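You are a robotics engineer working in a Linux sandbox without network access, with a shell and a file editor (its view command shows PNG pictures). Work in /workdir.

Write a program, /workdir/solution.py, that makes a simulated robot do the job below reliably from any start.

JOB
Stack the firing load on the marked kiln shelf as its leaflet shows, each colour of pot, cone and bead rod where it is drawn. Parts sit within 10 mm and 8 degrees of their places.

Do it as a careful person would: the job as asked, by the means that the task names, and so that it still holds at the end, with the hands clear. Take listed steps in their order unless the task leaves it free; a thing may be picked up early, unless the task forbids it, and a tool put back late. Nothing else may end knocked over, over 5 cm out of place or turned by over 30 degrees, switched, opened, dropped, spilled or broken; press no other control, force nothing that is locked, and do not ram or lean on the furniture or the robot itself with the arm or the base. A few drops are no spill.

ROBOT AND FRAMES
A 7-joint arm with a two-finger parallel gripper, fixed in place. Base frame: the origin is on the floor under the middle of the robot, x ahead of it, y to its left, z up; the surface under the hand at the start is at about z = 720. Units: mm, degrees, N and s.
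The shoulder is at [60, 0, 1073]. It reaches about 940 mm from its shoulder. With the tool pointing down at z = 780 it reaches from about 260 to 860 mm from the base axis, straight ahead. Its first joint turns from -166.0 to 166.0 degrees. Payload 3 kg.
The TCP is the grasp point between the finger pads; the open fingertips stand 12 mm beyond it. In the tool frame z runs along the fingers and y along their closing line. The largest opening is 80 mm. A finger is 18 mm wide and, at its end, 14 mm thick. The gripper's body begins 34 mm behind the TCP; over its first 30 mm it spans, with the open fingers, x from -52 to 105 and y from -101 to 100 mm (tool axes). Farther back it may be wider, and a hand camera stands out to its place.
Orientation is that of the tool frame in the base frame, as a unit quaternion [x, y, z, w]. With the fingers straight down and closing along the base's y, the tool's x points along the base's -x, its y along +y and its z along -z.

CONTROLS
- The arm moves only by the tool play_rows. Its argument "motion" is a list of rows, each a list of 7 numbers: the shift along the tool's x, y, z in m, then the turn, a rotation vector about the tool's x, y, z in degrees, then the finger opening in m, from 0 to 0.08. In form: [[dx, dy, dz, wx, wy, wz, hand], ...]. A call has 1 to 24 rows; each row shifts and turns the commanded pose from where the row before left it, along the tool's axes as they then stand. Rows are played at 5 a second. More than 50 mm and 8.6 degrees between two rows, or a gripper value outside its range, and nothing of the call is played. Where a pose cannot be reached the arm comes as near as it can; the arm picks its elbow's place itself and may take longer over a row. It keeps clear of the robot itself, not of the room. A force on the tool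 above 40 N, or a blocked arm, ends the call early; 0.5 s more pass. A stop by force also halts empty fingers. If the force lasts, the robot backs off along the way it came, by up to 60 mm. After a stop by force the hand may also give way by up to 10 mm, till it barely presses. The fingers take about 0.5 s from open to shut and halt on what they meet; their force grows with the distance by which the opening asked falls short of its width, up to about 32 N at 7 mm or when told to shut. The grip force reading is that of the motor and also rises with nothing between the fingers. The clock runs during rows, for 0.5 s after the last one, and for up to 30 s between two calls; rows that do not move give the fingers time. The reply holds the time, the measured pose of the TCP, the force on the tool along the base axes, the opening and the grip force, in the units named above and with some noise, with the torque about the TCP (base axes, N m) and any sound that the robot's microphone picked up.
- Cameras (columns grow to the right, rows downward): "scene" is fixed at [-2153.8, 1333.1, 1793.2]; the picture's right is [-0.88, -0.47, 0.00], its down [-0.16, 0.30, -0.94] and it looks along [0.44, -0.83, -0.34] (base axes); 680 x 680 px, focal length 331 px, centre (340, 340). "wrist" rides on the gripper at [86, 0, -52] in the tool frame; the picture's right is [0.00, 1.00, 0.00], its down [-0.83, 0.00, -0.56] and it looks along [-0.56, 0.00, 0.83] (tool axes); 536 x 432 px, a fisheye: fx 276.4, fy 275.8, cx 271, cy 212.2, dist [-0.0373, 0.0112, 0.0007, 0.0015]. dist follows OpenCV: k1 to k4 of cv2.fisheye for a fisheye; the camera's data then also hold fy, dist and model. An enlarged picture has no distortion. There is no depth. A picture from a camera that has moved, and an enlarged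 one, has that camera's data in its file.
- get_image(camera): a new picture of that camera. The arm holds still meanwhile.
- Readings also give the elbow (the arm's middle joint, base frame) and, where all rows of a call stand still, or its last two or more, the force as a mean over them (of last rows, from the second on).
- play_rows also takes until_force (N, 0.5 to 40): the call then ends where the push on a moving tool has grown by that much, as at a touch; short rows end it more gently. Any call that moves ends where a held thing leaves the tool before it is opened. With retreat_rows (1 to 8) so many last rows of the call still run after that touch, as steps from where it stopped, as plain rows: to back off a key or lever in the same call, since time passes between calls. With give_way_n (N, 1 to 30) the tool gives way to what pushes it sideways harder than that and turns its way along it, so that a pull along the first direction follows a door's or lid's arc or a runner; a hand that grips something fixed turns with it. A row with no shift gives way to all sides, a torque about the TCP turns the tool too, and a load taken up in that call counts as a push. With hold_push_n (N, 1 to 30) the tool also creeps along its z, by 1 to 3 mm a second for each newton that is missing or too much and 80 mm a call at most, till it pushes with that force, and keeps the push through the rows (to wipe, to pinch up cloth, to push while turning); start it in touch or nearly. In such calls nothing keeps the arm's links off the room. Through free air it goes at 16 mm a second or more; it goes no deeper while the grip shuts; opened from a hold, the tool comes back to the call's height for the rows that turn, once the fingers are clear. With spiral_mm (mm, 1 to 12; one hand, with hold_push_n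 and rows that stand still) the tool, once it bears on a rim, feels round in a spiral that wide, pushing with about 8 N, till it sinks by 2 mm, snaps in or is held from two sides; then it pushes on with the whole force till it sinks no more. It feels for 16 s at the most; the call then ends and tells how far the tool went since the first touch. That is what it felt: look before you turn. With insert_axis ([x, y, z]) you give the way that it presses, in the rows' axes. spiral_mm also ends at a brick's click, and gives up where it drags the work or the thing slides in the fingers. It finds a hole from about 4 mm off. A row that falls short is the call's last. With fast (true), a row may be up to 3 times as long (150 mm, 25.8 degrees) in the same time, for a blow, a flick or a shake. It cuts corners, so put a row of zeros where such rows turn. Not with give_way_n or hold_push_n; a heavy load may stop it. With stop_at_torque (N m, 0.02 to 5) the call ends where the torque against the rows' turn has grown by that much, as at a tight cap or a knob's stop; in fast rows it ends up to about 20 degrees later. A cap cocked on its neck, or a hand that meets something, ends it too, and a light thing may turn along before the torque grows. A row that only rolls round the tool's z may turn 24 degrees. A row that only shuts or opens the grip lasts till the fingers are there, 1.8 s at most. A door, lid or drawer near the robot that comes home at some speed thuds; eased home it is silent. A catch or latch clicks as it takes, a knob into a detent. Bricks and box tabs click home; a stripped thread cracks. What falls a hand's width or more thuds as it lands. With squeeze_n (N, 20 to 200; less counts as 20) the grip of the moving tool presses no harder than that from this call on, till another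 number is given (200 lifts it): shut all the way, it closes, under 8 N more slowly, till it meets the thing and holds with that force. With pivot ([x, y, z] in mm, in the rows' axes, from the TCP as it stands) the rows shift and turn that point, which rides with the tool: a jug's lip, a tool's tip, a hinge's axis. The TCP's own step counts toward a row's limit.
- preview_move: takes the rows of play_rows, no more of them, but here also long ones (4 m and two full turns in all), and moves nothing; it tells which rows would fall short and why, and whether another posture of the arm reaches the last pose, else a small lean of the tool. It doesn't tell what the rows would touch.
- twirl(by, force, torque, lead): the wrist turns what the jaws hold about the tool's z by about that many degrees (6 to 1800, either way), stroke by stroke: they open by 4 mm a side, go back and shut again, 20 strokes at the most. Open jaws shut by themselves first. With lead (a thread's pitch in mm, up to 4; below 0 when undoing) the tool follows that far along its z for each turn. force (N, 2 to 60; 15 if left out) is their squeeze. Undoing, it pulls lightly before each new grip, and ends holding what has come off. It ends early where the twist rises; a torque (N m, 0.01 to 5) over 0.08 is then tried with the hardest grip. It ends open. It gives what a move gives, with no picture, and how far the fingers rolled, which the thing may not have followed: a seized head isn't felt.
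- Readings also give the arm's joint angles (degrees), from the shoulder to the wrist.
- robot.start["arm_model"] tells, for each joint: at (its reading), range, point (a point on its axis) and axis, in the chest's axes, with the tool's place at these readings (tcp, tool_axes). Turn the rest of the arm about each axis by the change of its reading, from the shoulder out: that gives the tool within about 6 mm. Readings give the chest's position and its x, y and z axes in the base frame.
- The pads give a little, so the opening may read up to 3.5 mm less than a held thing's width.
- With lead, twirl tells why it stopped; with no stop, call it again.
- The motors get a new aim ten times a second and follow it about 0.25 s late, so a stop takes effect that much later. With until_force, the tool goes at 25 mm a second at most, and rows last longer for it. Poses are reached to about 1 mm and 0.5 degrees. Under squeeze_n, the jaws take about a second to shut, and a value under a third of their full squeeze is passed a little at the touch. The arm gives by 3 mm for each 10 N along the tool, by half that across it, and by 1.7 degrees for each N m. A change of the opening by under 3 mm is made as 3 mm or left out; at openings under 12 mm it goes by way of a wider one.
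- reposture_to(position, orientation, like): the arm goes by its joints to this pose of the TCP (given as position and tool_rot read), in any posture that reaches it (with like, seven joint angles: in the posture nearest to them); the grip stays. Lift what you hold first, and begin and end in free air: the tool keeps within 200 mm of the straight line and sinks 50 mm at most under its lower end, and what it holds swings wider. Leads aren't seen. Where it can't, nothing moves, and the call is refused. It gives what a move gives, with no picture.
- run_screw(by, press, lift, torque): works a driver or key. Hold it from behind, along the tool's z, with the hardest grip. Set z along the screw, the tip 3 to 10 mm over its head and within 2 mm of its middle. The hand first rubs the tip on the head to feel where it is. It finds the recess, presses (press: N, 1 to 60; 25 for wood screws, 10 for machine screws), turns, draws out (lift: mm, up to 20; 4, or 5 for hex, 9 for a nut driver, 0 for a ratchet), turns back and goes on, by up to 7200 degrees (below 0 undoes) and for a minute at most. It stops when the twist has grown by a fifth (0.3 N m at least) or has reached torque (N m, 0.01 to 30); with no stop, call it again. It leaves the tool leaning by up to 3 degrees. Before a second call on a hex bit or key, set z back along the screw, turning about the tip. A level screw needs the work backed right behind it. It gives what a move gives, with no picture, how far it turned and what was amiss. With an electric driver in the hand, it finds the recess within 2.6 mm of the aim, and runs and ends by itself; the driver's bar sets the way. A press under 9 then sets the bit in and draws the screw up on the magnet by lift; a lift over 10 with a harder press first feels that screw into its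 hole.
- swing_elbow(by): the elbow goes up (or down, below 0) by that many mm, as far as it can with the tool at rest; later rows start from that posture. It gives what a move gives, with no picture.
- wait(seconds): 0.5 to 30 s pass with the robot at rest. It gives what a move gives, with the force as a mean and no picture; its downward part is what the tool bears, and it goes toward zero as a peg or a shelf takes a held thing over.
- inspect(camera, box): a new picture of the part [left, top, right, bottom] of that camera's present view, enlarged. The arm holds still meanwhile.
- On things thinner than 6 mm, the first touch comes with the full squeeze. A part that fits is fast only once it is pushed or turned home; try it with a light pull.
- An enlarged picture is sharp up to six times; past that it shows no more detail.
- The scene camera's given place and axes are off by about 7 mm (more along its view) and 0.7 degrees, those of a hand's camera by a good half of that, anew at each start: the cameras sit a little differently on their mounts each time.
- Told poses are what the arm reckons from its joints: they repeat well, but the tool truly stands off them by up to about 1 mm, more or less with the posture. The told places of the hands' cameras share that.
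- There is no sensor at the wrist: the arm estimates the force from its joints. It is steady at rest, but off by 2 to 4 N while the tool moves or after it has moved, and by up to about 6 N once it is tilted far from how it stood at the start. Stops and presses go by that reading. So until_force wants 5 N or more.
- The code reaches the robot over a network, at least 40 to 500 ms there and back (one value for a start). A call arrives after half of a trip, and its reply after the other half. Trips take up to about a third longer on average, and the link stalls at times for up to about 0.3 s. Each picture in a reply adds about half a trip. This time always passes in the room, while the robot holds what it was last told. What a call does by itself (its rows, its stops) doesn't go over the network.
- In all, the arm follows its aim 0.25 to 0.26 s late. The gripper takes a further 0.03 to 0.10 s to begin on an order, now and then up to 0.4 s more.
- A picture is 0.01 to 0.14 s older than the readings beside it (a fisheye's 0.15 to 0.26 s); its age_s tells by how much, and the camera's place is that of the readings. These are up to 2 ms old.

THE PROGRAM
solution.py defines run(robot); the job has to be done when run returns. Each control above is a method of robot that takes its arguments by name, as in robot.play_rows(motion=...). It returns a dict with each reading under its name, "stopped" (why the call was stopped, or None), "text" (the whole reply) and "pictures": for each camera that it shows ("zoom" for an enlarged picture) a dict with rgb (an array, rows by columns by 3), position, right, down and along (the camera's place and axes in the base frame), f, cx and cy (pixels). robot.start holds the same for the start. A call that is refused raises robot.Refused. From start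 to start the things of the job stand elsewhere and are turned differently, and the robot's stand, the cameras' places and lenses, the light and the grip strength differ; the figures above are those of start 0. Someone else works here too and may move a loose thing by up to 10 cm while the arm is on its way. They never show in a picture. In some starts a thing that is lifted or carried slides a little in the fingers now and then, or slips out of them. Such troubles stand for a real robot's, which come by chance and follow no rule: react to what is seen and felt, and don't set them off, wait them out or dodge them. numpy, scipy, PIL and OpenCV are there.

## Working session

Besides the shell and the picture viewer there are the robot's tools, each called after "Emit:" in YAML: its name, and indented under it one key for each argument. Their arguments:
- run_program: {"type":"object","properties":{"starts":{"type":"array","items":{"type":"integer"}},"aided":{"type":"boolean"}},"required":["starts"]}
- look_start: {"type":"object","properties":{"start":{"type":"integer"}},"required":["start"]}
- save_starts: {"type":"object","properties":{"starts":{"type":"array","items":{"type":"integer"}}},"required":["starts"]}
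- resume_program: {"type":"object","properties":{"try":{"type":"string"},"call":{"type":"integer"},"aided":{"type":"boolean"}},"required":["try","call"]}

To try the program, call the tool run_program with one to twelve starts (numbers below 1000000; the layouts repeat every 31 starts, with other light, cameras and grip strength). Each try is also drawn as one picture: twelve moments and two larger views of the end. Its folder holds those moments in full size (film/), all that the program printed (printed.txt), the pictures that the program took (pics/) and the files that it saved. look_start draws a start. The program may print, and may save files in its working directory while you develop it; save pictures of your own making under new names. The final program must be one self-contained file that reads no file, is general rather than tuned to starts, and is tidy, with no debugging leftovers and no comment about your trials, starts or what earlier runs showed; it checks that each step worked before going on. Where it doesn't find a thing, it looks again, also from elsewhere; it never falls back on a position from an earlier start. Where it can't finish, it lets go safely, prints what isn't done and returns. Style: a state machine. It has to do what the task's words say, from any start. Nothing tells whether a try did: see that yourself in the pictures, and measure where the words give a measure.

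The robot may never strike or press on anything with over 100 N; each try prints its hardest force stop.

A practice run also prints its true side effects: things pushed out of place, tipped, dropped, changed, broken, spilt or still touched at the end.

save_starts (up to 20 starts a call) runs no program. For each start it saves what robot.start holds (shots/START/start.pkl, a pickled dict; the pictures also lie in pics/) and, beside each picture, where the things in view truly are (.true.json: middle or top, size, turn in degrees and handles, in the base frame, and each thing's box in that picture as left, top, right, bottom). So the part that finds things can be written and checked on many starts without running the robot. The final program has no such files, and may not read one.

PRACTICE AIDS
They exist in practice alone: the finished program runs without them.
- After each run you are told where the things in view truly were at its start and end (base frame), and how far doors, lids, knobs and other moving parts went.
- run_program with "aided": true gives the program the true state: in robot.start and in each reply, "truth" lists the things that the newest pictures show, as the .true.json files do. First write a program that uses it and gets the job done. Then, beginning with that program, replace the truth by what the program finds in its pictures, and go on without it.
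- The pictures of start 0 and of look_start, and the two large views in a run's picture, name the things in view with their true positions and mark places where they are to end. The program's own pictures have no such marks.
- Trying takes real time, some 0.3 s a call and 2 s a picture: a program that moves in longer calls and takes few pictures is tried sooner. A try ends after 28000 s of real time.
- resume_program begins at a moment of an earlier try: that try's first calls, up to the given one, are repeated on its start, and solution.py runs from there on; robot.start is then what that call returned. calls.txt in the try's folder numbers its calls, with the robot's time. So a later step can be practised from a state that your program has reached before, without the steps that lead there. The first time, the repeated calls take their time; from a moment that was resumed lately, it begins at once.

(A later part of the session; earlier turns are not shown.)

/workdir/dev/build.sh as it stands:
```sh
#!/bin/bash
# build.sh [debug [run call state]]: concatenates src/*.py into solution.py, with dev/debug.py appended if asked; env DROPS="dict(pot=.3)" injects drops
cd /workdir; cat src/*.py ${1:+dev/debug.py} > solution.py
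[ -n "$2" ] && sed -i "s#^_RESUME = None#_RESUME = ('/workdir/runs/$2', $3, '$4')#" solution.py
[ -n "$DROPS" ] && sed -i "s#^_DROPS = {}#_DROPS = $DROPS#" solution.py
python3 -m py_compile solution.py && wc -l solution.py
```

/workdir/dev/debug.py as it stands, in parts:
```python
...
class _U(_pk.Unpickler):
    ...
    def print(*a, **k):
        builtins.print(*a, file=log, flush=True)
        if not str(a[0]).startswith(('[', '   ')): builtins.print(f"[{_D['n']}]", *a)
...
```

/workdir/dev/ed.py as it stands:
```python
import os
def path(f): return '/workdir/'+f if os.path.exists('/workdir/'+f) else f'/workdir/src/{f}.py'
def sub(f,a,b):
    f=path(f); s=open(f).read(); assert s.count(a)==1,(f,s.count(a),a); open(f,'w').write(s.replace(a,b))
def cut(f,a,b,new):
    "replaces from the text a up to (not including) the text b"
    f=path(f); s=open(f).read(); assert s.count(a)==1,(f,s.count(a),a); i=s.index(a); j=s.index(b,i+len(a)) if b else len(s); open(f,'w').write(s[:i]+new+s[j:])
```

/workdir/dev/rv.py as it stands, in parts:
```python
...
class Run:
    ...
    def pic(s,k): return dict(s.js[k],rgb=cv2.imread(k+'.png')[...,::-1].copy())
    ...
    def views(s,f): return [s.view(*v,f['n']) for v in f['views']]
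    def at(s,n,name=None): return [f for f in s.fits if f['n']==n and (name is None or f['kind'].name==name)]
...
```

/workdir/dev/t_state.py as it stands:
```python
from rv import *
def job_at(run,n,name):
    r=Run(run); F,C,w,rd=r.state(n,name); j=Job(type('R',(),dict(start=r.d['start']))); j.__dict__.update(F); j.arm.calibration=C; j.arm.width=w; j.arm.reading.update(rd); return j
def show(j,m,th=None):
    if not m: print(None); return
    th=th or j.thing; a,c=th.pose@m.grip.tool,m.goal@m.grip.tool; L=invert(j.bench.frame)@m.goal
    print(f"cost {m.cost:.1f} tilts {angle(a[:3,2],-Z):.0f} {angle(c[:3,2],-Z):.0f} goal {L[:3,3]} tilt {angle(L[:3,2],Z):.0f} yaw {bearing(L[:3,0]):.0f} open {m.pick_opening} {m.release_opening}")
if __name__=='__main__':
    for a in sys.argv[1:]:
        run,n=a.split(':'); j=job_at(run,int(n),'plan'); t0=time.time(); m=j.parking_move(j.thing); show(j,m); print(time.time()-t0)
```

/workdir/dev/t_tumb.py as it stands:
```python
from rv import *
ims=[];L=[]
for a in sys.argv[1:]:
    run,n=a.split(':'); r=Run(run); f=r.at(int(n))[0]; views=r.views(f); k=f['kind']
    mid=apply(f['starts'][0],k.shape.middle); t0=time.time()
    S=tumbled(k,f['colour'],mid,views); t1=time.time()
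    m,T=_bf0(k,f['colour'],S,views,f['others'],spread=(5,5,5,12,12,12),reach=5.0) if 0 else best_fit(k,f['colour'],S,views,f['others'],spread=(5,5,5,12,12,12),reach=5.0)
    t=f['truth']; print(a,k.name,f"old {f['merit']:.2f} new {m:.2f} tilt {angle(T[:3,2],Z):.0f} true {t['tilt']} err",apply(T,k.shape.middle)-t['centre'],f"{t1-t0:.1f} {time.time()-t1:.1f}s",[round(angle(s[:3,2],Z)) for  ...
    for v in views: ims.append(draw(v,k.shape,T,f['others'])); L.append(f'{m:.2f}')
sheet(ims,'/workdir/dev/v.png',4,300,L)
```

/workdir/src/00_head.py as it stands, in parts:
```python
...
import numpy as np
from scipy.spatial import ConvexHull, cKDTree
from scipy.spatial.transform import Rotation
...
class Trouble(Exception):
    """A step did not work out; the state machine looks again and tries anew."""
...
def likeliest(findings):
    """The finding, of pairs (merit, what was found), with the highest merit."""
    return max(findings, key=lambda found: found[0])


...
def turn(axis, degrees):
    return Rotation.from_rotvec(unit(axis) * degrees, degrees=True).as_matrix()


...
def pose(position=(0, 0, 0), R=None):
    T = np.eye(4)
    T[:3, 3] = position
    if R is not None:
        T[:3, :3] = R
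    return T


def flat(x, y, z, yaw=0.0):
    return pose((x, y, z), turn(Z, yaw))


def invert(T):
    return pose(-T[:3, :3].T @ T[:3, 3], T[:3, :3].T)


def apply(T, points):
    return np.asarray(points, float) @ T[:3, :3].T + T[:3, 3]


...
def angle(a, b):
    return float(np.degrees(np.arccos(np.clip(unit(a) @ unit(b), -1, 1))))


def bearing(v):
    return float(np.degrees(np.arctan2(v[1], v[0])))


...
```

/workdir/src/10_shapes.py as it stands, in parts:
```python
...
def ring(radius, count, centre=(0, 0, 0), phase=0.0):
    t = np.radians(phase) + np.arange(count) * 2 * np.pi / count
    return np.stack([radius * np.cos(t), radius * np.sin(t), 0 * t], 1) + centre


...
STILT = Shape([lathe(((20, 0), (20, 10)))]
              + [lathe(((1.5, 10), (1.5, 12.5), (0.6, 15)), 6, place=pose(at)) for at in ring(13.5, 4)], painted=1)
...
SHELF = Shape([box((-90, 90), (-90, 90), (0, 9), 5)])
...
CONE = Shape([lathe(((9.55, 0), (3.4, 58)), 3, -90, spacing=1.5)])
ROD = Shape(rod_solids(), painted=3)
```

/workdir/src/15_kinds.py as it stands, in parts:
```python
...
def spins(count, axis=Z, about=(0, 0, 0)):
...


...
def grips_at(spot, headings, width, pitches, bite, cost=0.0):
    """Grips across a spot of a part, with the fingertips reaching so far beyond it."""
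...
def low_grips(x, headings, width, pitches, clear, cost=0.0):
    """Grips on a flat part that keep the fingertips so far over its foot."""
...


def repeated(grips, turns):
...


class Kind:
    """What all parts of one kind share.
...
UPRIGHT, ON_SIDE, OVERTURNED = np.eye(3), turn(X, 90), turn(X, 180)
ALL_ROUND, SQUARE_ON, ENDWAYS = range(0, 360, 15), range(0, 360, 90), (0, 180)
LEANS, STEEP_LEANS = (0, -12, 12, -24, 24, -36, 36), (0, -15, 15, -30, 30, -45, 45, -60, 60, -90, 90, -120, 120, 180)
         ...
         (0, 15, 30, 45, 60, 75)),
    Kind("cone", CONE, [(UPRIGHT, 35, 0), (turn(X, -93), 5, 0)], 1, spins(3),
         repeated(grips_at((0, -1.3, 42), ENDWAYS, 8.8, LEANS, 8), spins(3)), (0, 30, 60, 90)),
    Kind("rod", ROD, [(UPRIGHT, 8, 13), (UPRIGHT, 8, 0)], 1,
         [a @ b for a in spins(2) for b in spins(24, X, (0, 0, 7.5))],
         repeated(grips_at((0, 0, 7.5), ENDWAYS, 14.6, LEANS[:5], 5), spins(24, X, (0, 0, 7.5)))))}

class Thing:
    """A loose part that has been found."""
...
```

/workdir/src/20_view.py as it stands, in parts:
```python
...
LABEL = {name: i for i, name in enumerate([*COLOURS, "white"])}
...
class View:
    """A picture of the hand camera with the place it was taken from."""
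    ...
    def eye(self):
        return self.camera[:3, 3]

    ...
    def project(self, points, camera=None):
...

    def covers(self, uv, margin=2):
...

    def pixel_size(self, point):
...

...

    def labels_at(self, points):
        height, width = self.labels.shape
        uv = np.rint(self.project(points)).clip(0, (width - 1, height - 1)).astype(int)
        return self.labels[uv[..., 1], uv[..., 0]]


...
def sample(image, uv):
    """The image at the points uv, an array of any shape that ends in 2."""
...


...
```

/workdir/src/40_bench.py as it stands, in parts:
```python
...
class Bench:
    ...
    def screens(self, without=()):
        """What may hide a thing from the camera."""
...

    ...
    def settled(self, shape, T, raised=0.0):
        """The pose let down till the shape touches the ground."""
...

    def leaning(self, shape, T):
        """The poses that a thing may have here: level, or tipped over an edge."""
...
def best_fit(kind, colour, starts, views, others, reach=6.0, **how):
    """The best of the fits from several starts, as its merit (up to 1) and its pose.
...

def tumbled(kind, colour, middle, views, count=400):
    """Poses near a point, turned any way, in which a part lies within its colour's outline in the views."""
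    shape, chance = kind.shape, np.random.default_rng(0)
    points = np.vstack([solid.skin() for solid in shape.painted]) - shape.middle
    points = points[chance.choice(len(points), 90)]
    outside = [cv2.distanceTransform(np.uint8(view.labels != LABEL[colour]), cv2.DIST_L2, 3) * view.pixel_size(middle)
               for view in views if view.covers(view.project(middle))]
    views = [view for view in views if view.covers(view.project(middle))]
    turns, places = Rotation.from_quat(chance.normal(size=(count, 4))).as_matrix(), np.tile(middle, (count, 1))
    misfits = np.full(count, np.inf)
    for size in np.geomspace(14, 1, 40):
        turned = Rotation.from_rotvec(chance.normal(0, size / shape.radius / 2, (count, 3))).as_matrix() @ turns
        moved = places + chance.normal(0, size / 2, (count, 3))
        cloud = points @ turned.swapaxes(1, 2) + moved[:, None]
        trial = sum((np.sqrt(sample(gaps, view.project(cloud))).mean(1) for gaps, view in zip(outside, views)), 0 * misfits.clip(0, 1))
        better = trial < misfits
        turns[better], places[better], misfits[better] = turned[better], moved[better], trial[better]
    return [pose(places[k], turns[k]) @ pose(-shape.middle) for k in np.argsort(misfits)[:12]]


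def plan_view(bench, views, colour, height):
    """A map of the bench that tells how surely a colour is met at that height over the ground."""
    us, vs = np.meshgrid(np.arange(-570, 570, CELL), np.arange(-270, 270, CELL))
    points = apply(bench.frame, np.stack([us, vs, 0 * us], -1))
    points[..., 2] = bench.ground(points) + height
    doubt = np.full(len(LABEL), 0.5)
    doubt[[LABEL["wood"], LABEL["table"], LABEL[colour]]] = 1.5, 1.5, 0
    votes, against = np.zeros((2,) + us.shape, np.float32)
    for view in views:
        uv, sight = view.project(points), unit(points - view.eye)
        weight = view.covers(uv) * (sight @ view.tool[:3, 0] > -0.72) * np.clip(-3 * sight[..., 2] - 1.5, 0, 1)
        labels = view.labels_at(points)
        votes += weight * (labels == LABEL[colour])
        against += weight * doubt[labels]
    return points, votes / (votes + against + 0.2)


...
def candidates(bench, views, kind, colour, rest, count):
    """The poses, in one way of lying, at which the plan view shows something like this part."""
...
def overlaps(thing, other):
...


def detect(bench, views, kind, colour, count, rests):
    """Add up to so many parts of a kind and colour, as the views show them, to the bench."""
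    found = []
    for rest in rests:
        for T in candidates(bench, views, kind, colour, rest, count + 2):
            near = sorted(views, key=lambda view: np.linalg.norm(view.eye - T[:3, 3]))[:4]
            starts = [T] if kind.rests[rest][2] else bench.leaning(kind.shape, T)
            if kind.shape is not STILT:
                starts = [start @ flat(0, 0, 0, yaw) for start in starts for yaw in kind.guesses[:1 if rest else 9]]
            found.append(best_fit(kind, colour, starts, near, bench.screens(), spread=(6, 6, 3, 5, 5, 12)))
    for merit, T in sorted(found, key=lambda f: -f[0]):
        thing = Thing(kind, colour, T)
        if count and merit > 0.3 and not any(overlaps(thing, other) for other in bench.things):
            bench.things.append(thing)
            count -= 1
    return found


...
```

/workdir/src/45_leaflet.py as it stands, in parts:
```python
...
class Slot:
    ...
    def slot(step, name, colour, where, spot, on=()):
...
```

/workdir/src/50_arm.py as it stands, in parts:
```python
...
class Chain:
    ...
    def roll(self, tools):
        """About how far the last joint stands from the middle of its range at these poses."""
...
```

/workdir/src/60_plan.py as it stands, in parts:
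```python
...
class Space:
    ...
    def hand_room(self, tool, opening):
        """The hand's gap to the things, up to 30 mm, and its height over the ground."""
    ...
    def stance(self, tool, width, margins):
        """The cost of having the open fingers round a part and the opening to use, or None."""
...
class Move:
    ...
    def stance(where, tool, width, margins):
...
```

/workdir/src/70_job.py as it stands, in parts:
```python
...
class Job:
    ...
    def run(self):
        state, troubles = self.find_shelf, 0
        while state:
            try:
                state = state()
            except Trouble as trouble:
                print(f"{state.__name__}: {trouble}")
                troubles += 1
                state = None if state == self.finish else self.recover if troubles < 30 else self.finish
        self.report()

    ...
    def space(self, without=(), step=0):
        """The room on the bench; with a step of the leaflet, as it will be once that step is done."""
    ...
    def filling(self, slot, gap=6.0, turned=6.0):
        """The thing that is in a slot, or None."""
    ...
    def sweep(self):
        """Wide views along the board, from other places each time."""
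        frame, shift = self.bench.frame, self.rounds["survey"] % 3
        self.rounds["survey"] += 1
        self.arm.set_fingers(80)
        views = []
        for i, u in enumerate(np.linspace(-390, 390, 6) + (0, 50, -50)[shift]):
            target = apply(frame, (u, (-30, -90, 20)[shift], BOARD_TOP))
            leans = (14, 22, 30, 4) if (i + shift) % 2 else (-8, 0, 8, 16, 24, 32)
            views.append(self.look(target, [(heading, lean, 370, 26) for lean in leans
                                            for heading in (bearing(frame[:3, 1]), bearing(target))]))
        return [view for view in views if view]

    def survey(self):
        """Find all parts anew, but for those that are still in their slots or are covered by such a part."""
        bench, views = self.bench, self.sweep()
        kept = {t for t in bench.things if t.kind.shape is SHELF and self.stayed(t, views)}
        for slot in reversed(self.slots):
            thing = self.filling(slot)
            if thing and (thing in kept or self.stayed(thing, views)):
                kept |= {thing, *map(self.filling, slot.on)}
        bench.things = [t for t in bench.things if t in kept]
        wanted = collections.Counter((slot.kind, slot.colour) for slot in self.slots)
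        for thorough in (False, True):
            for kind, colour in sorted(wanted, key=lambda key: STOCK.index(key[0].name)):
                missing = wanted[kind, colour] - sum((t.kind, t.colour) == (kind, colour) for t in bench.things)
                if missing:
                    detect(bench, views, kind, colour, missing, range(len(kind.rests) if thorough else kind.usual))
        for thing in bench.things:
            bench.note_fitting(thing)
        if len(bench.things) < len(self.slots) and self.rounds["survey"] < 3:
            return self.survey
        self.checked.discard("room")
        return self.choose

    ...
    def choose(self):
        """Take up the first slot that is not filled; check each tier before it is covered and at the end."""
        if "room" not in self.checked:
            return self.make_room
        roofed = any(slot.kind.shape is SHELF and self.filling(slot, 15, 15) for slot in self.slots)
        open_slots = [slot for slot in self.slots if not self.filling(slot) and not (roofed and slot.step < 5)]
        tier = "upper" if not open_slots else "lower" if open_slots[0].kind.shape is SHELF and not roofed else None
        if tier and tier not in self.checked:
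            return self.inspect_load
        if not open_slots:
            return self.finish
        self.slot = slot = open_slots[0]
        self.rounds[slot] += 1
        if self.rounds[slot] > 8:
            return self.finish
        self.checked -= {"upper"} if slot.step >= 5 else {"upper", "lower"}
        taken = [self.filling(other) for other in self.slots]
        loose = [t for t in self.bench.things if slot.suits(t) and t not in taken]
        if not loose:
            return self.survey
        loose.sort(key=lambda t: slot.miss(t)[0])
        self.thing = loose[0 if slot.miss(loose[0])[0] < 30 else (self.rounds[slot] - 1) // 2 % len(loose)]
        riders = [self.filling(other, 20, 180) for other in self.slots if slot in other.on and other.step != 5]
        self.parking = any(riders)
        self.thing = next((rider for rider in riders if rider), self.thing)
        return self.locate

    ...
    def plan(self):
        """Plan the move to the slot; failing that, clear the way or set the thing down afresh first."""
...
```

View /workdir/dev/v.png

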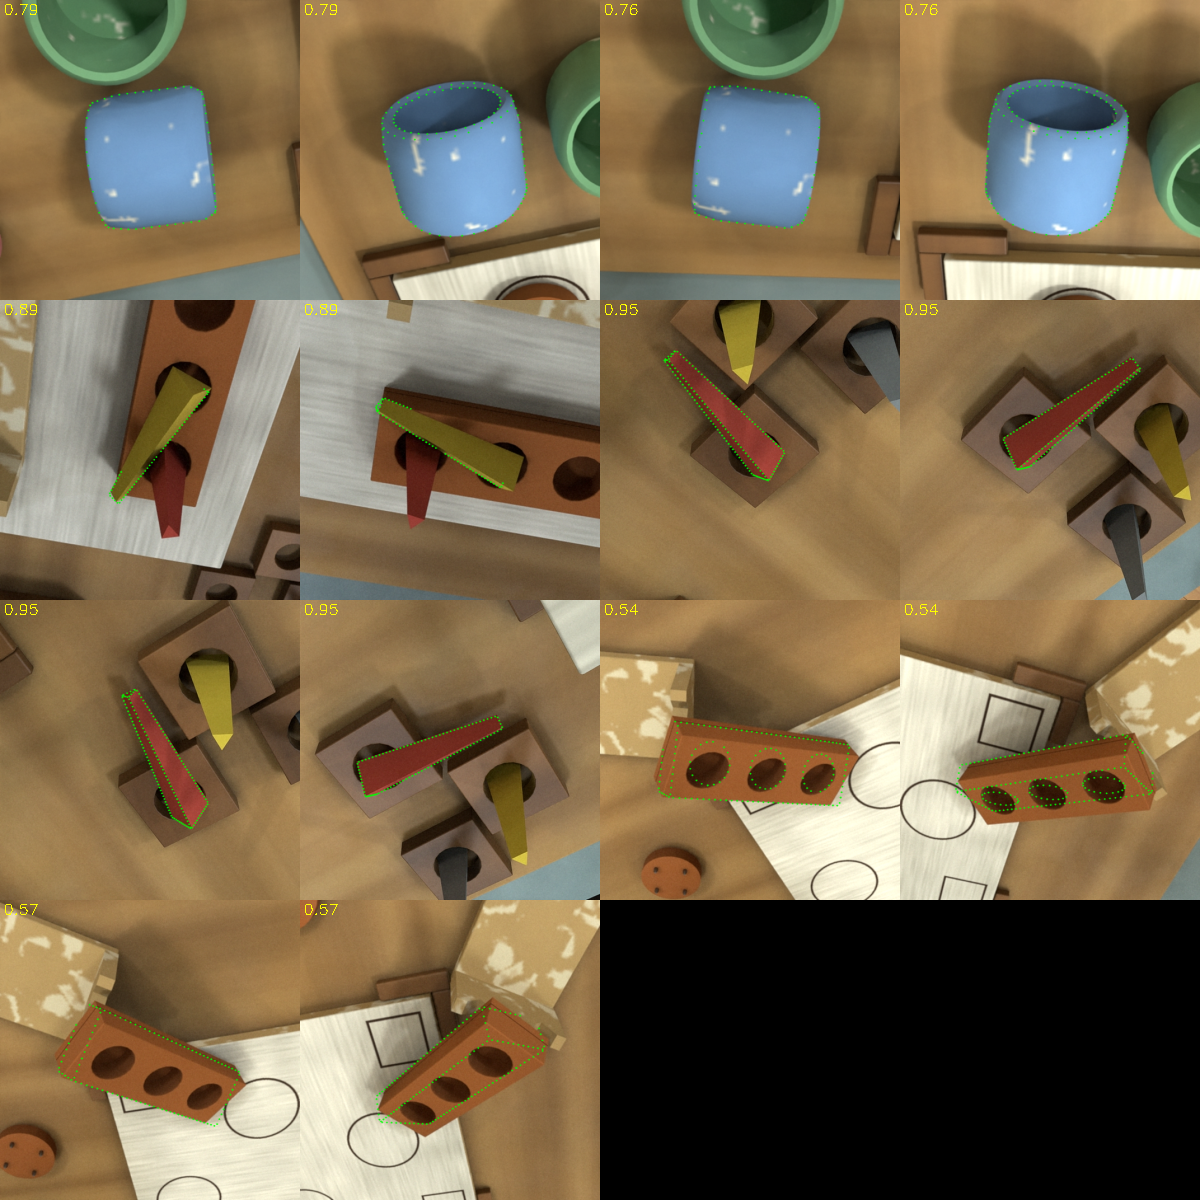

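```bash
cd /workdir/dev; export OMP_NUM_THREADS=1; cat > /tmp/e2.py <<'E'
import sys; sys.path.insert(0,'/workdir/dev')
from ed import *
cut('40_bench','def tumbled(','def plan_view(','''def tumbled(kind, colour, middle, views, count=300):
    """Poses near a point, turned any way, in which a part just fills its colour's outline in the views."""
    shape, chance = kind.shape, np.random.default_rng(0)
    corners = np.vstack([solid.corners for solid in shape.painted])
    points = np.vstack([corners[::1 + len(corners) // 50], shape.core[::5]]) - shape.middle
    beyond = {view: view.outside_of(colour) * view.pixel_size(middle) for view in views}

    def misfit(turns, places):
        total = 0.0
        for view in views:
            uv = view.project(points @ turns.swapaxes(1, 2) + places[:, None])
            gaps, outermost = sample(beyond[view], uv), (uv @ ring(1, 12)[:, :2].T).argmax(1)
            total += np.sqrt(gaps.clip(0, 12)).mean(1) * view.covers(view.project(middle))
            total += np.sqrt(np.abs(np.take_along_axis(gaps, outermost, 1)).clip(0, 12)).mean(1) * view.covers(view.project(middle))
        return total

    turns, places = Rotation.from_quat(chance.normal(size=(count, 4))).as_matrix(), np.tile(middle, (count, 1))
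    misfits = misfit(turns, places)
    for size in np.geomspace(12, 0.7, 70):
        turned = Rotation.from_rotvec(chance.normal(0, size / 40, (count, 3))).as_matrix() @ turns
        moved = places + chance.normal(0, size / 2, (count, 3))
        better = (trial := misfit(turned, moved)) < misfits
        turns[better], places[better], misfits[better] = turned[better], moved[better], trial[better]
    return [pose(places[k], turns[k] @ flip) @ pose(-shape.middle)
            for k in np.argsort(misfits)[:8] for flip in (UPRIGHT, OVERTURNED)]


''')
sub('20_view','''    def labels_at(self, points):''','''    def outside_of(self, colour):
        """How many pixels each pixel lies outside the patches of a colour; below 0 within them."""
        patches = ndimage.binary_fill_holes(self.labels == LABEL[colour])
        return np.float32(ndimage.distance_transform_edt(~patches) - ndimage.distance_transform_edt(patches))

    def labels_at(self, points):''')
sub('00_head','from scipy.spatial import ConvexHull','from scipy import ndimage\nfrom scipy.spatial import ConvexHull')
E
python3 /tmp/e2.py; python3 t_tumb.py 016_start39:225 016_start39:251 016_start35:668 016_start37:585 016_start37:611 016_start32:96 016_start32:122
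```

```text
016_start39:225 pot old 0.29 new 0.79 tilt 93 true 92 err [-0.13  0.04 -0.19] 0.7 1.1s [92, 88, 87, 93, 90, 90, 89, 91, 92, 88, 88, 92, 88, 92, 93, 87]
016_start39:251 pot old 0.27 new 0.77 tilt 92 true 92 err [-0.35  0.24 -0.25] 0.6 1.0s [93, 87, 89, 91, 88, 92, 90, 90, 94, 86, 90, 90, 95, 85, 90, 90]
016_start35:668 cone old 0.22 new 0.91 tilt 93 true 93 err [3.35 0.35 0.49] 0.5 0.9s [98, 82, 102, 78, 90, 90, 119, 61, 106, 74, 106, 74, 29, 151, 93, 87]
016_start37:585 cone old 0.27 new 0.95 tilt 93 true 93 err [2.68 1.04 0.63] 0.5 1.0s [86, 94, 91, 89, 87, 93, 100, 80, 88, 92, 96, 84, 86, 94, 86, 94]
016_start37:611 cone old 0.21 new 0.94 tilt 93 true 93 err [2.31 1.3  0.36] 0.5 0.9s [88, 92, 90, 90, 88, 92, 94, 86, 91, 89, 92, 88, 86, 94, 94, 86]
016_start32:96 holder old 0.48 new 0.93 tilt 22 true 23 err [ 0.88 -0.78 -0.94] 0.5 1.0s [24, 156, 93, 87, 86, 94, 89, 91, 26, 154, 96, 84, 91, 89, 82, 98]
016_start32:122 holder old 0.38 new 0.95 tilt 22 true 23 err [ 0.9  -0.96 -1.09] 0.5 1.1s [93, 87, 87, 93, 91, 89, 152, 28, 92, 88, 89, 91, 83, 97, 95, 85]
```

```bash
cd /workdir/dev; export OMP_NUM_THREADS=1; cat > /tmp/e2.py <<'E'
import sys; sys.path.insert(0,'/workdir/dev')
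from ed import *
cut('40_bench','def tumbled(','def plan_view(','''def tumbled(kind, colour, middle, views, count=300):
    """Poses near a point, turned any way, in which a part just fills its colour's outline in the views."""
    shape, chance = kind.shape, np.random.default_rng(0)
    corners = np.vstack([solid.corners for solid in shape.painted])
    points = np.vstack([corners[::1 + len(corners) // 50], shape.core[::5]]) - shape.middle
    beyond = {view: view.outside_of(colour) * view.pixel_size(middle)
              for view in views if view.covers(view.project(middle))}

    def misfit(turns, places):
        total = np.zeros(count)
        for view, gap_at in beyond.items():
            uv = view.project(points @ turns.swapaxes(1, 2) + places[:, None])
            gaps = sample(gap_at, uv).clip(-12, 12)
            outermost = np.take_along_axis(gaps, (uv @ ring(1, 12)[:, :2].T).argmax(1), 1)
            total += np.sqrt(gaps.clip(0)).mean(1) + np.sqrt(np.abs(outermost)).mean(1)
        return total

    turns, places = Rotation.from_quat(chance.normal(size=(count, 4))).as_matrix(), np.tile(middle, (count, 1))
    misfits = misfit(turns, places)
    for size in np.geomspace(12, 0.7, 70):
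        turned = Rotation.from_rotvec(chance.normal(0, size / 40, (count, 3))).as_matrix() @ turns
        moved = places + chance.normal(0, size / 2, (count, 3))
        better = (trial := misfit(turned, moved)) < misfits
        turns[better], places[better], misfits[better] = turned[better], moved[better], trial[better]
    return [pose(places[k], turns[k]) @ roll @ pose(-shape.middle)
            for k in np.argsort(misfits)[:5] for roll in spins(4, X)]


''')
cut('40_bench','def detect(',None,'''def detect(bench, views, kind, colour, count, thorough):
    """Add up to so many parts of a kind and colour to the bench; a thorough search also finds fallen ones."""
    found = []
    for rest in range(len(kind.rests) if thorough else kind.usual):
        for T in candidates(bench, views, kind, colour, rest, count + 2):
            near = sorted(views, key=lambda view: np.linalg.norm(view.eye - T[:3, 3]))[:4]
            starts = [T] if kind.rests[rest][2] else bench.leaning(kind.shape, T)
            if kind.shape is not STILT:
                starts = [start @ flat(0, 0, 0, yaw) for start in starts for yaw in kind.guesses[:1 if rest else 9]]
            if thorough and kind.shape is not SHELF:
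                starts += tumbled(kind, colour, apply(T, kind.shape.middle), near)[:8]
            found.append(best_fit(kind, colour, starts, near, bench.screens(), spread=(6, 6, 3, 5, 5, 12)))
    for merit, T in sorted(found, key=lambda f: -f[0]):
        thing = Thing(kind, colour, T)
        if count and merit > 0.3 and not any(overlaps(thing, other) for other in bench.things):
            bench.things.append(thing)
            count -= 1


def measure(bench, thing, views):
    """Fit a thing to close views, trying the poses that a rough sighting leaves open."""
    kind, others = thing.kind, bench.screens([thing])

    def fitted(starts):
        _, T = best_fit(kind, thing.colour, starts, views, others, spread=(6, 6, 5, 10, 10, 10))
        starts = [T @ flat(0, 0, 0, yaw) for yaw in kind.guesses]
        return best_fit(kind, thing.colour, starts, views, others, spread=(3, 3, 3, 5, 5, 10), reach=3.0)

    starts = [thing.pose]
    if angle(thing.pose[:3, 2], Z) < 45 and kind.shape not in (SHELF, ROD, CONE):
        level = pose(thing.middle, turn(Z, bearing(thing.pose[:3, 0]))) @ pose(-kind.shape.middle)
        starts += bench.leaning(kind.shape, bench.settled(kind.shape, level))
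    merit, T = fitted(starts)
    if merit < 0.68 and kind.shape is not SHELF:
        other_merit, other = fitted(tumbled(kind, thing.colour, thing.middle, views))
        merit, T = likeliest([(merit, T), (other_merit - 0.08, other)])
    return merit, T


''')
sub('70_job',"detect(bench, views, kind, colour, missing, range(len(kind.rests) if thorough else kind.usual))","detect(bench, views, kind, colour, missing, thorough)")
E
python3 /tmp/e2.py; cat > t_sur.py <<'E'
# t_sur.py RUN STATE_CALL STATE FIRST LAST: replays a survey on the recorded wide pictures
from t_state import *
run,n,name,a,b=sys.argv[1:6]
r=Run(run); j=job_at(run,int(n),name)
if j.in_hand is not None: j.bench.things.remove(j.thing); j.in_hand=None
ks=[k for k in r.js if k.endswith('wrist') and int(a)<int(os.path.basename(k).split('_')[0])<=int(b)]
views=[]
for k in ks:
    v=View(r.pic(k),np.eye(4),80,r.C); v.tool=v.told@invert(j.arm.camera_in_tool); views.append(v)
print(len(views),[os.path.basename(k)[:4] for k in ks])
j.sweep=lambda:views; t0=time.time(); j.survey(); F=invert(j.bench.frame)
print(round(time.time()-t0),'s',len(j.bench.things),[f"{t.title}{apply(F,t.middle).round()}t{angle(t.pose[:3,2],Z):.0f}" for t in j.bench.things if not any(j.filling(s) is t for s in j.slots)])
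E
ls ../runs/016_start35/pics | grep wrist.png | tail -12 | tr '\n' ' '; head -3 ../runs/016_start35/calls.txt | cut -c1-200
```

```text
749_wrist.png 752_wrist.png 755_wrist.png 759_wrist.png 762_wrist.png 765_wrist.png 768_wrist.png 771_wrist.png 774_wrist.png 777_wrist.png 780_wrist.png 783_wrist.png 1 1.1 s play_rows
2 3.7 s reposture_to
3 4.9 s wait
```

```bash
cd /workdir/dev; export OMP_NUM_THREADS=1; (for ab in "571 590" "590 608" "608 626"; do python3 t_sur.py 016_start35 568 recover $ab | tail -1; done) & (for ab in "687 706" "706 724"; do python3 t_sur.py 016_start42 684 recover $ab | tail -1; done; python3 t_sur.py 016_start32 369 recover 372 391 | tail -1); wait; grep DROP ../runs/016_start42/log.txt;  grep DROP ../runs/016_start35/log.txt
```

```text
0 []
0 []
0 []
0 []
0 []
0 []
DROP clay stilt 1.0 [  0.3 -40.   40.3]
DROP blue pot 0.0 [416.4  46.1  27.4]
DROP tan post 1.0 [ 68.3 -68.8  40.4]
DROP tan rack 1.0 [  0.   35.3 119.2]
DROP clay holder 0.3 [  25.1 -138.4   98.1]
DROP purple rod 0.6 [125.8 -35.8 148. ]
DROP clay stilt 1.0 [-55.4  29.   39.5]
DROP tan post 0.0 [-435.2 -164.4   19.9]
DROP clay holder 0.0 [ -56.4 -193.    28.7]
DROP yellow cone 1.0 [ -0.1 -49.6 122.2]Traceback (most recent call last):
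  File "/workdir/dev/t_sur.py", line 11, in <module>
    j.sweep=lambda:views; t0=time.time(); j.survey(); F=invert(j.bench.frame)
                                          ~~~~~~~~^^
  File "/workdir/src/70_job.py", line 187, in survey
    kept = {t for t in bench.things if t.kind.shape is SHELF and self.stayed(t, views)}
                                                                 ~~~~~~~~~~~^^^^^^^^^^
  File "/workdir/src/70_job.py", line 209, in stayed
    seen = np.concatenate([view.labels_at(points[unhidden(points, view, others)]) for view in views])
ValueError: need at least one array to concatenate
Traceback (most recent call last):
  File "/workdir/dev/t_sur.py", line 11, in <module>
    j.sweep=lambda:views; t0=time.time(); j.survey(); F=invert(j.bench.frame)
                                          ~~~~~~~~^^
  File "/workdir/src/70_job.py", line 187, in survey
    kept = {t for t in bench.things if t.kind.shape is SHELF and self.stayed(t, views)}
                                                                 ~~~~~~~~~~~^^^^^^^^^^
  File "/workdir/src/70_job.py", line 209, in stayed
    seen = np.concatenate([view.labels_at(points[unhidden(points, view, others)]) for view in views])
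ValueError: need at least one array to concatenate
Traceback (most recent call last):
  File "/workdir/dev/t_sur.py", line 11, in <module>
    j.sweep=lambda:views; t0=time.time(); j.survey(); F=invert(j.bench.frame)
                                          ~~~~~~~~^^
  File "/workdir/src/70_job.py", line 187, in survey
    kept = {t for t in bench.things if t.kind.shape is SHELF and self.stayed(t, views)}
                                                                 ~~~~~~~~~~~^^^^^^^^^^
  File "/workdir/src/70_job.py", line 209, in stayed
    seen = np.concatenate([view.labels_at(points[unhidden(points, view, others)]) for view in views])
ValueError: need at least one array to concatenate
Traceback (most recent call last):
  File "/workdir/dev/t_sur.py", line 11, in <module>
    j.sweep=lambda:views; t0=time.time(); j.survey(); F=invert(j.bench.frame)
                                          ~~~~~~~~^^
  File "/workdir/src/70_job.py", line 187, in survey
    kept = {t for t in bench.things if t.kind.shape is SHELF and self.stayed(t, views)}
                                                                 ~~~~~~~~~~~^^^^^^^^^^
  File "/workdir/src/70_job.py", line 209, in stayed
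    seen = np.concatenate([view.labels_at(points[unhidden(points, view, others)]) for view in views])
ValueError: need at least one array to concatenate
Traceback (most recent call last):
  File "/workdir/dev/t_sur.py", line 11, in <module>
    j.sweep=lambda:views; t0=time.time(); j.survey(); F=invert(j.bench.frame)
                                          ~~~~~~~~^^
  File "/workdir/src/70_job.py", line 187, in survey
    kept = {t for t in bench.things if t.kind.shape is SHELF and self.stayed(t, views)}
                                                                 ~~~~~~~~~~~^^^^^^^^^^
  File "/workdir/src/70_job.py", line 209, in stayed
    seen = np.concatenate([view.labels_at(points[unhidden(points, view, others)]) for view in views])
ValueError: need at least one array to concatenate
Traceback (most recent call last):
  File "/workdir/dev/t_sur.py", line 11, in <module>
    j.sweep=lambda:views; t0=time.time(); j.survey(); F=invert(j.bench.frame)
                                          ~~~~~~~~^^
  File "/workdir/src/70_job.py", line 187, in survey
    kept = {t for t in bench.things if t.kind.shape is SHELF and self.stayed(t, views)}
                                                                 ~~~~~~~~~~~^^^^^^^^^^
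  File "/workdir/src/70_job.py", line 209, in stayed
    seen = np.concatenate([view.labels_at(points[unhidden(points, view, others)]) for view in views])
ValueError: need at least one array to concatenate
```

```bash
cd /workdir/dev; export OMP_NUM_THREADS=1; ls ../runs/016_start35/pics | grep wrist.png | cut -c1-3 | tr '\n' ' '; python3 - <<'E' 2>&1 | tail -3
from rv import *
r=Run('016_start35'); print(list(r.js)[-3:])
E
```

```text
000 004 042 046 050 054 057 061 095 099 102 106 109 113 370 373 376 379 382 385 519 522 525 528 531 535 630 633 636 639 642 645 649 652 655 658 661 664 667 670 673 676 679 682 686 689 692 695 698 701 704 707 710 713 716 719 731 734 737 740 743 746 749 752 755 759 762 765 768 771 774 777 780 783 ['/workdir/runs/016_start35/pics/777_wrist', '/workdir/runs/016_start35/pics/780_wrist', '/workdir/runs/016_start35/pics/783_wrist']
```

```bash
cd /workdir/dev; export OMP_NUM_THREADS=1; ls ../runs/016_start42/pics | grep wrist.png | cut -c1-3 | tail -30| tr '\n' ' '; echo;  ls ../runs/016_start32/pics | grep wrist.png | cut -c1-3 | tail -70| tr '\n' ' '; echo; (for ab in "629 646" "646 665" "665 683"; do python3 t_sur.py 016_start35 568 recover $ab 2>&1| tail -1; done)
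```

```text
804 807 810 813 816 819 822 825 829 832 835 838 841 844 847 850 853 856 859 862 865 868 872 875 878 881 884 887 890 893 
048 051 055 058 090 094 097 101 104 107 120 124 127 130 134 137 150 153 156 160 163 166 416 419 422 425 429 432 435 438 441 444 447 451 454 457 460 463 466 469 473 476 479 482 485 488 491 495 498 501 504 507 510 513 516 520 523 526 529 532 535 538 541 544 548 551 554 557 560 563 
10 s 17 ['grey cone[-176. -181.   21.]t4', 'orange rod[ 316. -111.   11.]t1', 'purple rod[ 315. -161.   12.]t1', 'yellow cone[-23. -43.  99.]t93']
9 s 17 ['grey cone[-175. -181.   21.]t0', 'orange rod[ 315. -111.   12.]t1', 'purple rod[ 316. -161.   12.]t1', 'yellow cone[-23. -43.  99.]t93']
9 s 17 ['grey cone[-175. -181.   22.]t1', 'orange rod[ 315. -111.   12.]t1', 'purple rod[ 316. -161.   11.]t2', 'yellow cone[-23. -43.  99.]t93']
```

```bash
cd /workdir/dev; export OMP_NUM_THREADS=1; ls ../runs/016_start42/pics | grep wrist.png | cut -c1-3 | tail -54| head -14| tr '\n' ' '; echo; (for ab in "803 820" "820 839"; do python3 t_sur.py 016_start42 684 recover $ab 2>&1| tail -1; done) & python3 t_sur.py 016_start32 369 recover 415 433 2>&1 | tail -1; wait; tail -3 ../runs/016_start42/calls.txt; grep -c . ../runs/016_start42/calls.txt; tail -2 ../runs/016_start42/log.txt
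```

```text
540 543 547 550 553 556 749 752 755 758 761 764 767 770 
8 s 17 ['white shelf[-254.   15.   37.]t0', 'tan rack[ 124. -154.   13.]t0', 'clay holder[197. -84.  -1.]t0', 'tan post[-355. -111.   27.]t2', 'tan post[-399. -190.   28.]t4', 'red cone[-174. -122.   21.]t3', 'yellow cone[-135. -155.   21.]t1', 'grey cone[-175. -182.   21.]t4', 'orange rod[ 316. -110.   12.]t1', 'purple rod[ 316. -160.   12.]t1']
14 s 16 ['purple rod[120. -34.  44.]t92']
14 s 16 ['purple rod[120. -33.  45.]t53']
833 1404.3 s play_rows
834 1405.6 s play_rows
835 1406.6 s play_rows
835
Not done: tan post (left), purple rod (back).
calls 835 pics 189 real 1295 clock 1406.6
```

```bash
cd /workdir/dev; export OMP_NUM_THREADS=1; cat > /tmp/e3.py <<'E'
import sys; sys.path.insert(0,'/workdir/dev')
from ed import *
sub('15_kinds','''    Kind("cone", CONE, [(UPRIGHT, 35, 0), (turn(X, -93), 5, 0)], 1, spins(3),
         repeated(grips_at((0, -1.3, 42), ENDWAYS, 8.8, LEANS, 8), spins(3)), (0, 30, 60, 90)),
''','''    Kind("cone", CONE, [(UPRIGHT, 35, 0), (FALLEN_CONE[:3, :3], 5, 0)], 1, spins(3),
         repeated(grips_at((0, -1.3, 42), ENDWAYS, 8.8, LEANS, 8)
                  + repeated([grip for x, clear in ((42, -3), (32, -3), (30, 2.4))
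                              for grip in low_grips(x, ENDWAYS, 9, (0, -40, 40, -50, 50), clear, 50 + 3 * clear)],
                             [invert(FALLEN_CONE)]), spins(3)), (0, 30, 60, 90)),
''')
sub('15_kinds','''ALL_ROUND, SQUARE_ON''','''FALLEN_CONE = pose(4.8 * Z, turn(Z, -90) @ turn(X, -93))
ALL_ROUND, SQUARE_ON''')
sub('15_kinds','''ENDWAYS, 14.6, LEANS[:5], 5)''','''ENDWAYS, 14.6, LEANS + (-50, 50), 5)''')
sub('70_job','''        return [view for view in views if view]

    def survey''','''        if not any(views):
            raise Trouble("no view of the bench can be had")
        return [view for view in views if view]

    def survey''')
sub('70_job','''            except Trouble as trouble:
                print(f"{state''','''            except (Trouble, ValueError) as trouble:
                print(f"{state''')
sub('70_job','self.rounds[slot] > 8','self.rounds[slot] > 9')
E
python3 /tmp/e3.py; cat > t_odd.py <<'E'
from t_state import *
for a in sys.argv[1:]:
    run,n,m=a.split(':'); r=Run(run); j=job_at(run,int(n),'choose'); f=r.at(int(m))[0]
    j.choose(); th=j.thing
    merit,th.pose=measure(j.bench,th,r.views(f)); t0=time.time(); nxt=j.plan(); print(a,th.title,round(merit,2),nxt.__name__,j.parking,j.thing.title,round(time.time()-t0,1)); show(j,j.move)
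E
python3 t_odd.py 016_start35:662:668 016_start37:579:585 016_start39:219:225 2>&1 | tail; python3 - <<'E'
from t_state import *
# a cone lying flat on the board
j=job_at('016_start37',579,'choose'); j.choose(); th=j.thing
for u,v,y in ((-130,-170,20),(150,-150,100),(-300,-150,200),(0,-150,-60),(200,0,-90)):
    th.pose=j.bench.frame@flat(u,v,-9,y)@FALLEN_CONE; j.parking=False; t0=time.time()
    try: nxt=j.plan(); print(u,v,y,nxt.__name__,j.parking,round(time.time()-t0,1),end=' '); show(j,j.move)
    except Trouble as e: print(e)
    j.thing=th
E
```

```text
Traceback (most recent call last):
  File "/workdir/dev/t_odd.py", line 5, in <module>
    merit,th.pose=measure(j.bench,th,r.views(f)); t0=time.time(); nxt=j.plan(); print(a,th.title,round(merit,2),nxt.__name__,j.parking,j.thing.title,round(time.time()-t0,1)); show(j,j.move)
                                                                      ~~~~~~^^
  File "/workdir/src/70_job.py", line 283, in plan
    raise Trouble(f"there is no way to take the {thing.title}")
lib.Trouble: there is no way to take the yellow cone
there is no way to take the red cone
150 -150 100 pick True 0.5 cost 59.2 tilts 0 0 goal [ 165.   -188.96   -4.23] tilt 93 yaw -0 open 25 19
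-300 -150 200 pick True 0.8 cost 59.6 tilts 0 0 goal [-319.92 -175.52   -4.23] tilt 93 yaw 120 open 25 19
0 -150 -60 pick True 1.6 cost 57.3 tilts 0 0 goal [165.52 -74.92  -4.23] tilt 93 yaw -150 open 25 19
200 0 -90 pick True 0.5 cost 57.2 tilts 0 0 goal [ 180.   -101.04   -4.23] tilt 93 yaw 180 open 25 19
```

```bash
cd /workdir/dev; export OMP_NUM_THREADS=1; python3 - <<'E' 2>&1 | tail -40
from t_state import *
j=job_at('016_start37',579,'choose'); j.choose(); th=j.thing; k=th.kind; sp=j.space([th]); F=j.bench.frame
th.pose=F@flat(150,-150,-9,100)@FALLEN_CONE
print(len(k.grips))
for g in k.grips:
    p=th.pose@g.tool
    if g.cost<30 or angle(p[:3,2],-Z)>62 or abs(p[2,1])>.1: continue
    for e in k.alike:
        q=j.slot.pose@e@g.tool
        if angle(q[:3,2],-Z)<62:
            print(round(g.cost),'pick tilt',round(angle(p[:3,2],-Z)),'camup',round(p[2,0],1),np.round(sp.hand_room(p,20),1),sp.stance(p,9,(16,10,6)),'| place',round(angle(q[:3,2],-Z)),round(bearing((invert(F)@q)[:3,2])),np.round(sp.hand_room(q,15),1),round(j.arm.chain.roll(q)),sp.stance(q,9,(10,6,3.5))) if g.cost>50 else 0
E
```

```text
132
57 pick tilt 40 camup 0.6 [-31.8 -64.3] None | place 53 90 [ 4.4 19.2] 36 None
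57 pick tilt 40 camup 0.6 [-31.8 -64.3] None | place 53 -150 [-32.2 -27.4] -85 None
57 pick tilt 40 camup 0.6 [-31.8 -64.3] None | place 53 -30 [-7.7 -9.4] 158 None
57 pick tilt 40 camup -0.6 [ -31.8 -111.3] None | place 53 90 [ 4.4 19.2] -144 None
57 pick tilt 40 camup -0.6 [ -31.8 -111.3] None | place 53 -150 [-9.9 14.1] 95 None
57 pick tilt 40 camup -0.6 [ -31.8 -111.3] None | place 53 -30 [-7.7 14.1] -22 None
57 pick tilt 50 camup 0.8 [-31.9 -72.7] None | place 43 90 [ 4.3 19.6] 36 None
57 pick tilt 50 camup 0.8 [-31.9 -72.7] None | place 43 -150 [-30.3 -10.2] -85 None
57 pick tilt 50 camup 0.8 [-31.9 -72.7] None | place 43 -30 [-2.4 19.6] 158 None
57 pick tilt 50 camup -0.8 [ -31.9 -128.6] None | place 43 90 [ 4.3 19.6] -144 None
57 pick tilt 50 camup -0.8 [ -31.9 -128.6] None | place 43 -150 [ 1.8 19.6] 95 (np.float64(16.643858796277748), 19)
57 pick tilt 50 camup -0.8 [ -31.9 -128.6] None | place 43 -30 [-2.4 19.6] -22 None
```

```bash
cd /workdir/dev; export OMP_NUM_THREADS=1; cat > /tmp/e3.py <<'E'
import sys; sys.path.insert(0,'/workdir/dev')
from ed import *
cut('15_kinds','''    Kind("cone", CONE,''','''    Kind("rod"''','''    Kind("cone", CONE, [(UPRIGHT, 35, 0), (turn(X, -93), 5, 0)], 1, spins(3),
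         repeated(grips_at((0, -1.3, 42), ENDWAYS, 8.8, LEANS, 8), spins(3)), (0, 30, 60, 90)),
''')
sub('15_kinds','''FALLEN_CONE = pose(4.8 * Z, turn(Z, -90) @ turn(X, -93))
''','')
E
python3 /tmp/e3.py; python3 t_odd.py 016_start39:219:225 2>&1 | tail -3; grep -n "DROP" -A12 ../runs/016_start13/log.txt | tail -16 | cut -c1-220
```

```text
016_start39:219:225 blue pot 0.71 locate True green pot 7.6
None
202-[585 974s] pick 
203-     #588 holder 1s1v m0.95 [   6.7 -199.    -8.4] t0.5 y173.6 err [-1.  -0.3  0.7] true 0 -51.0
204-     held 33.6
205:DROP clay holder 0.6 [   2.2 -109.3  123.7]
206-     sound 597 elbow: [160.1, 46.0, 1379.9]
207-joints allow a turn about the tool's z of: [230.0, -100.0]
208-chest position: [-0.1, -0.0, 1073.0]
209-chest axes: [[1.0, 0.0, 0.0], [0.0, 1.0, 0.0], [0.0, 0.0, 1.0]]
210-heard: thud
211-carry: the clay holder has slipped out of the fingers
212-[598 995s] recover 
213-[601 1000s] survey 
214-     found 17 holder[2,-111,0]t3 cone[-175,-121,21]t2 cone[-135,-155,22]t0 cone[-174,-180,23]t1 rod[315,-111,11]t1 rod[315,-161,11]t0
215-[620 1027s] locate clay holder (front)
216-     #626 holder 5s2v m0.95 [   1.8 -111.    -8.7] t0.2 y-2.1 err [-1.3 -0.5  0.4] true 0 -47.0
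217-     #626 holder 1s2v m0.94 [   1.8 -111.    -8.7] t0.2 y-2.1 err [-1.3 -0.5  0.4] true 0 -47.0
```

```bash
cd /workdir; DROPS="dict(pot=.2,post=.1,holder=.25,rack=.3,rod=.25,stilt=.1)" dev/build.sh debug
```

```text
2022 solution.py
```

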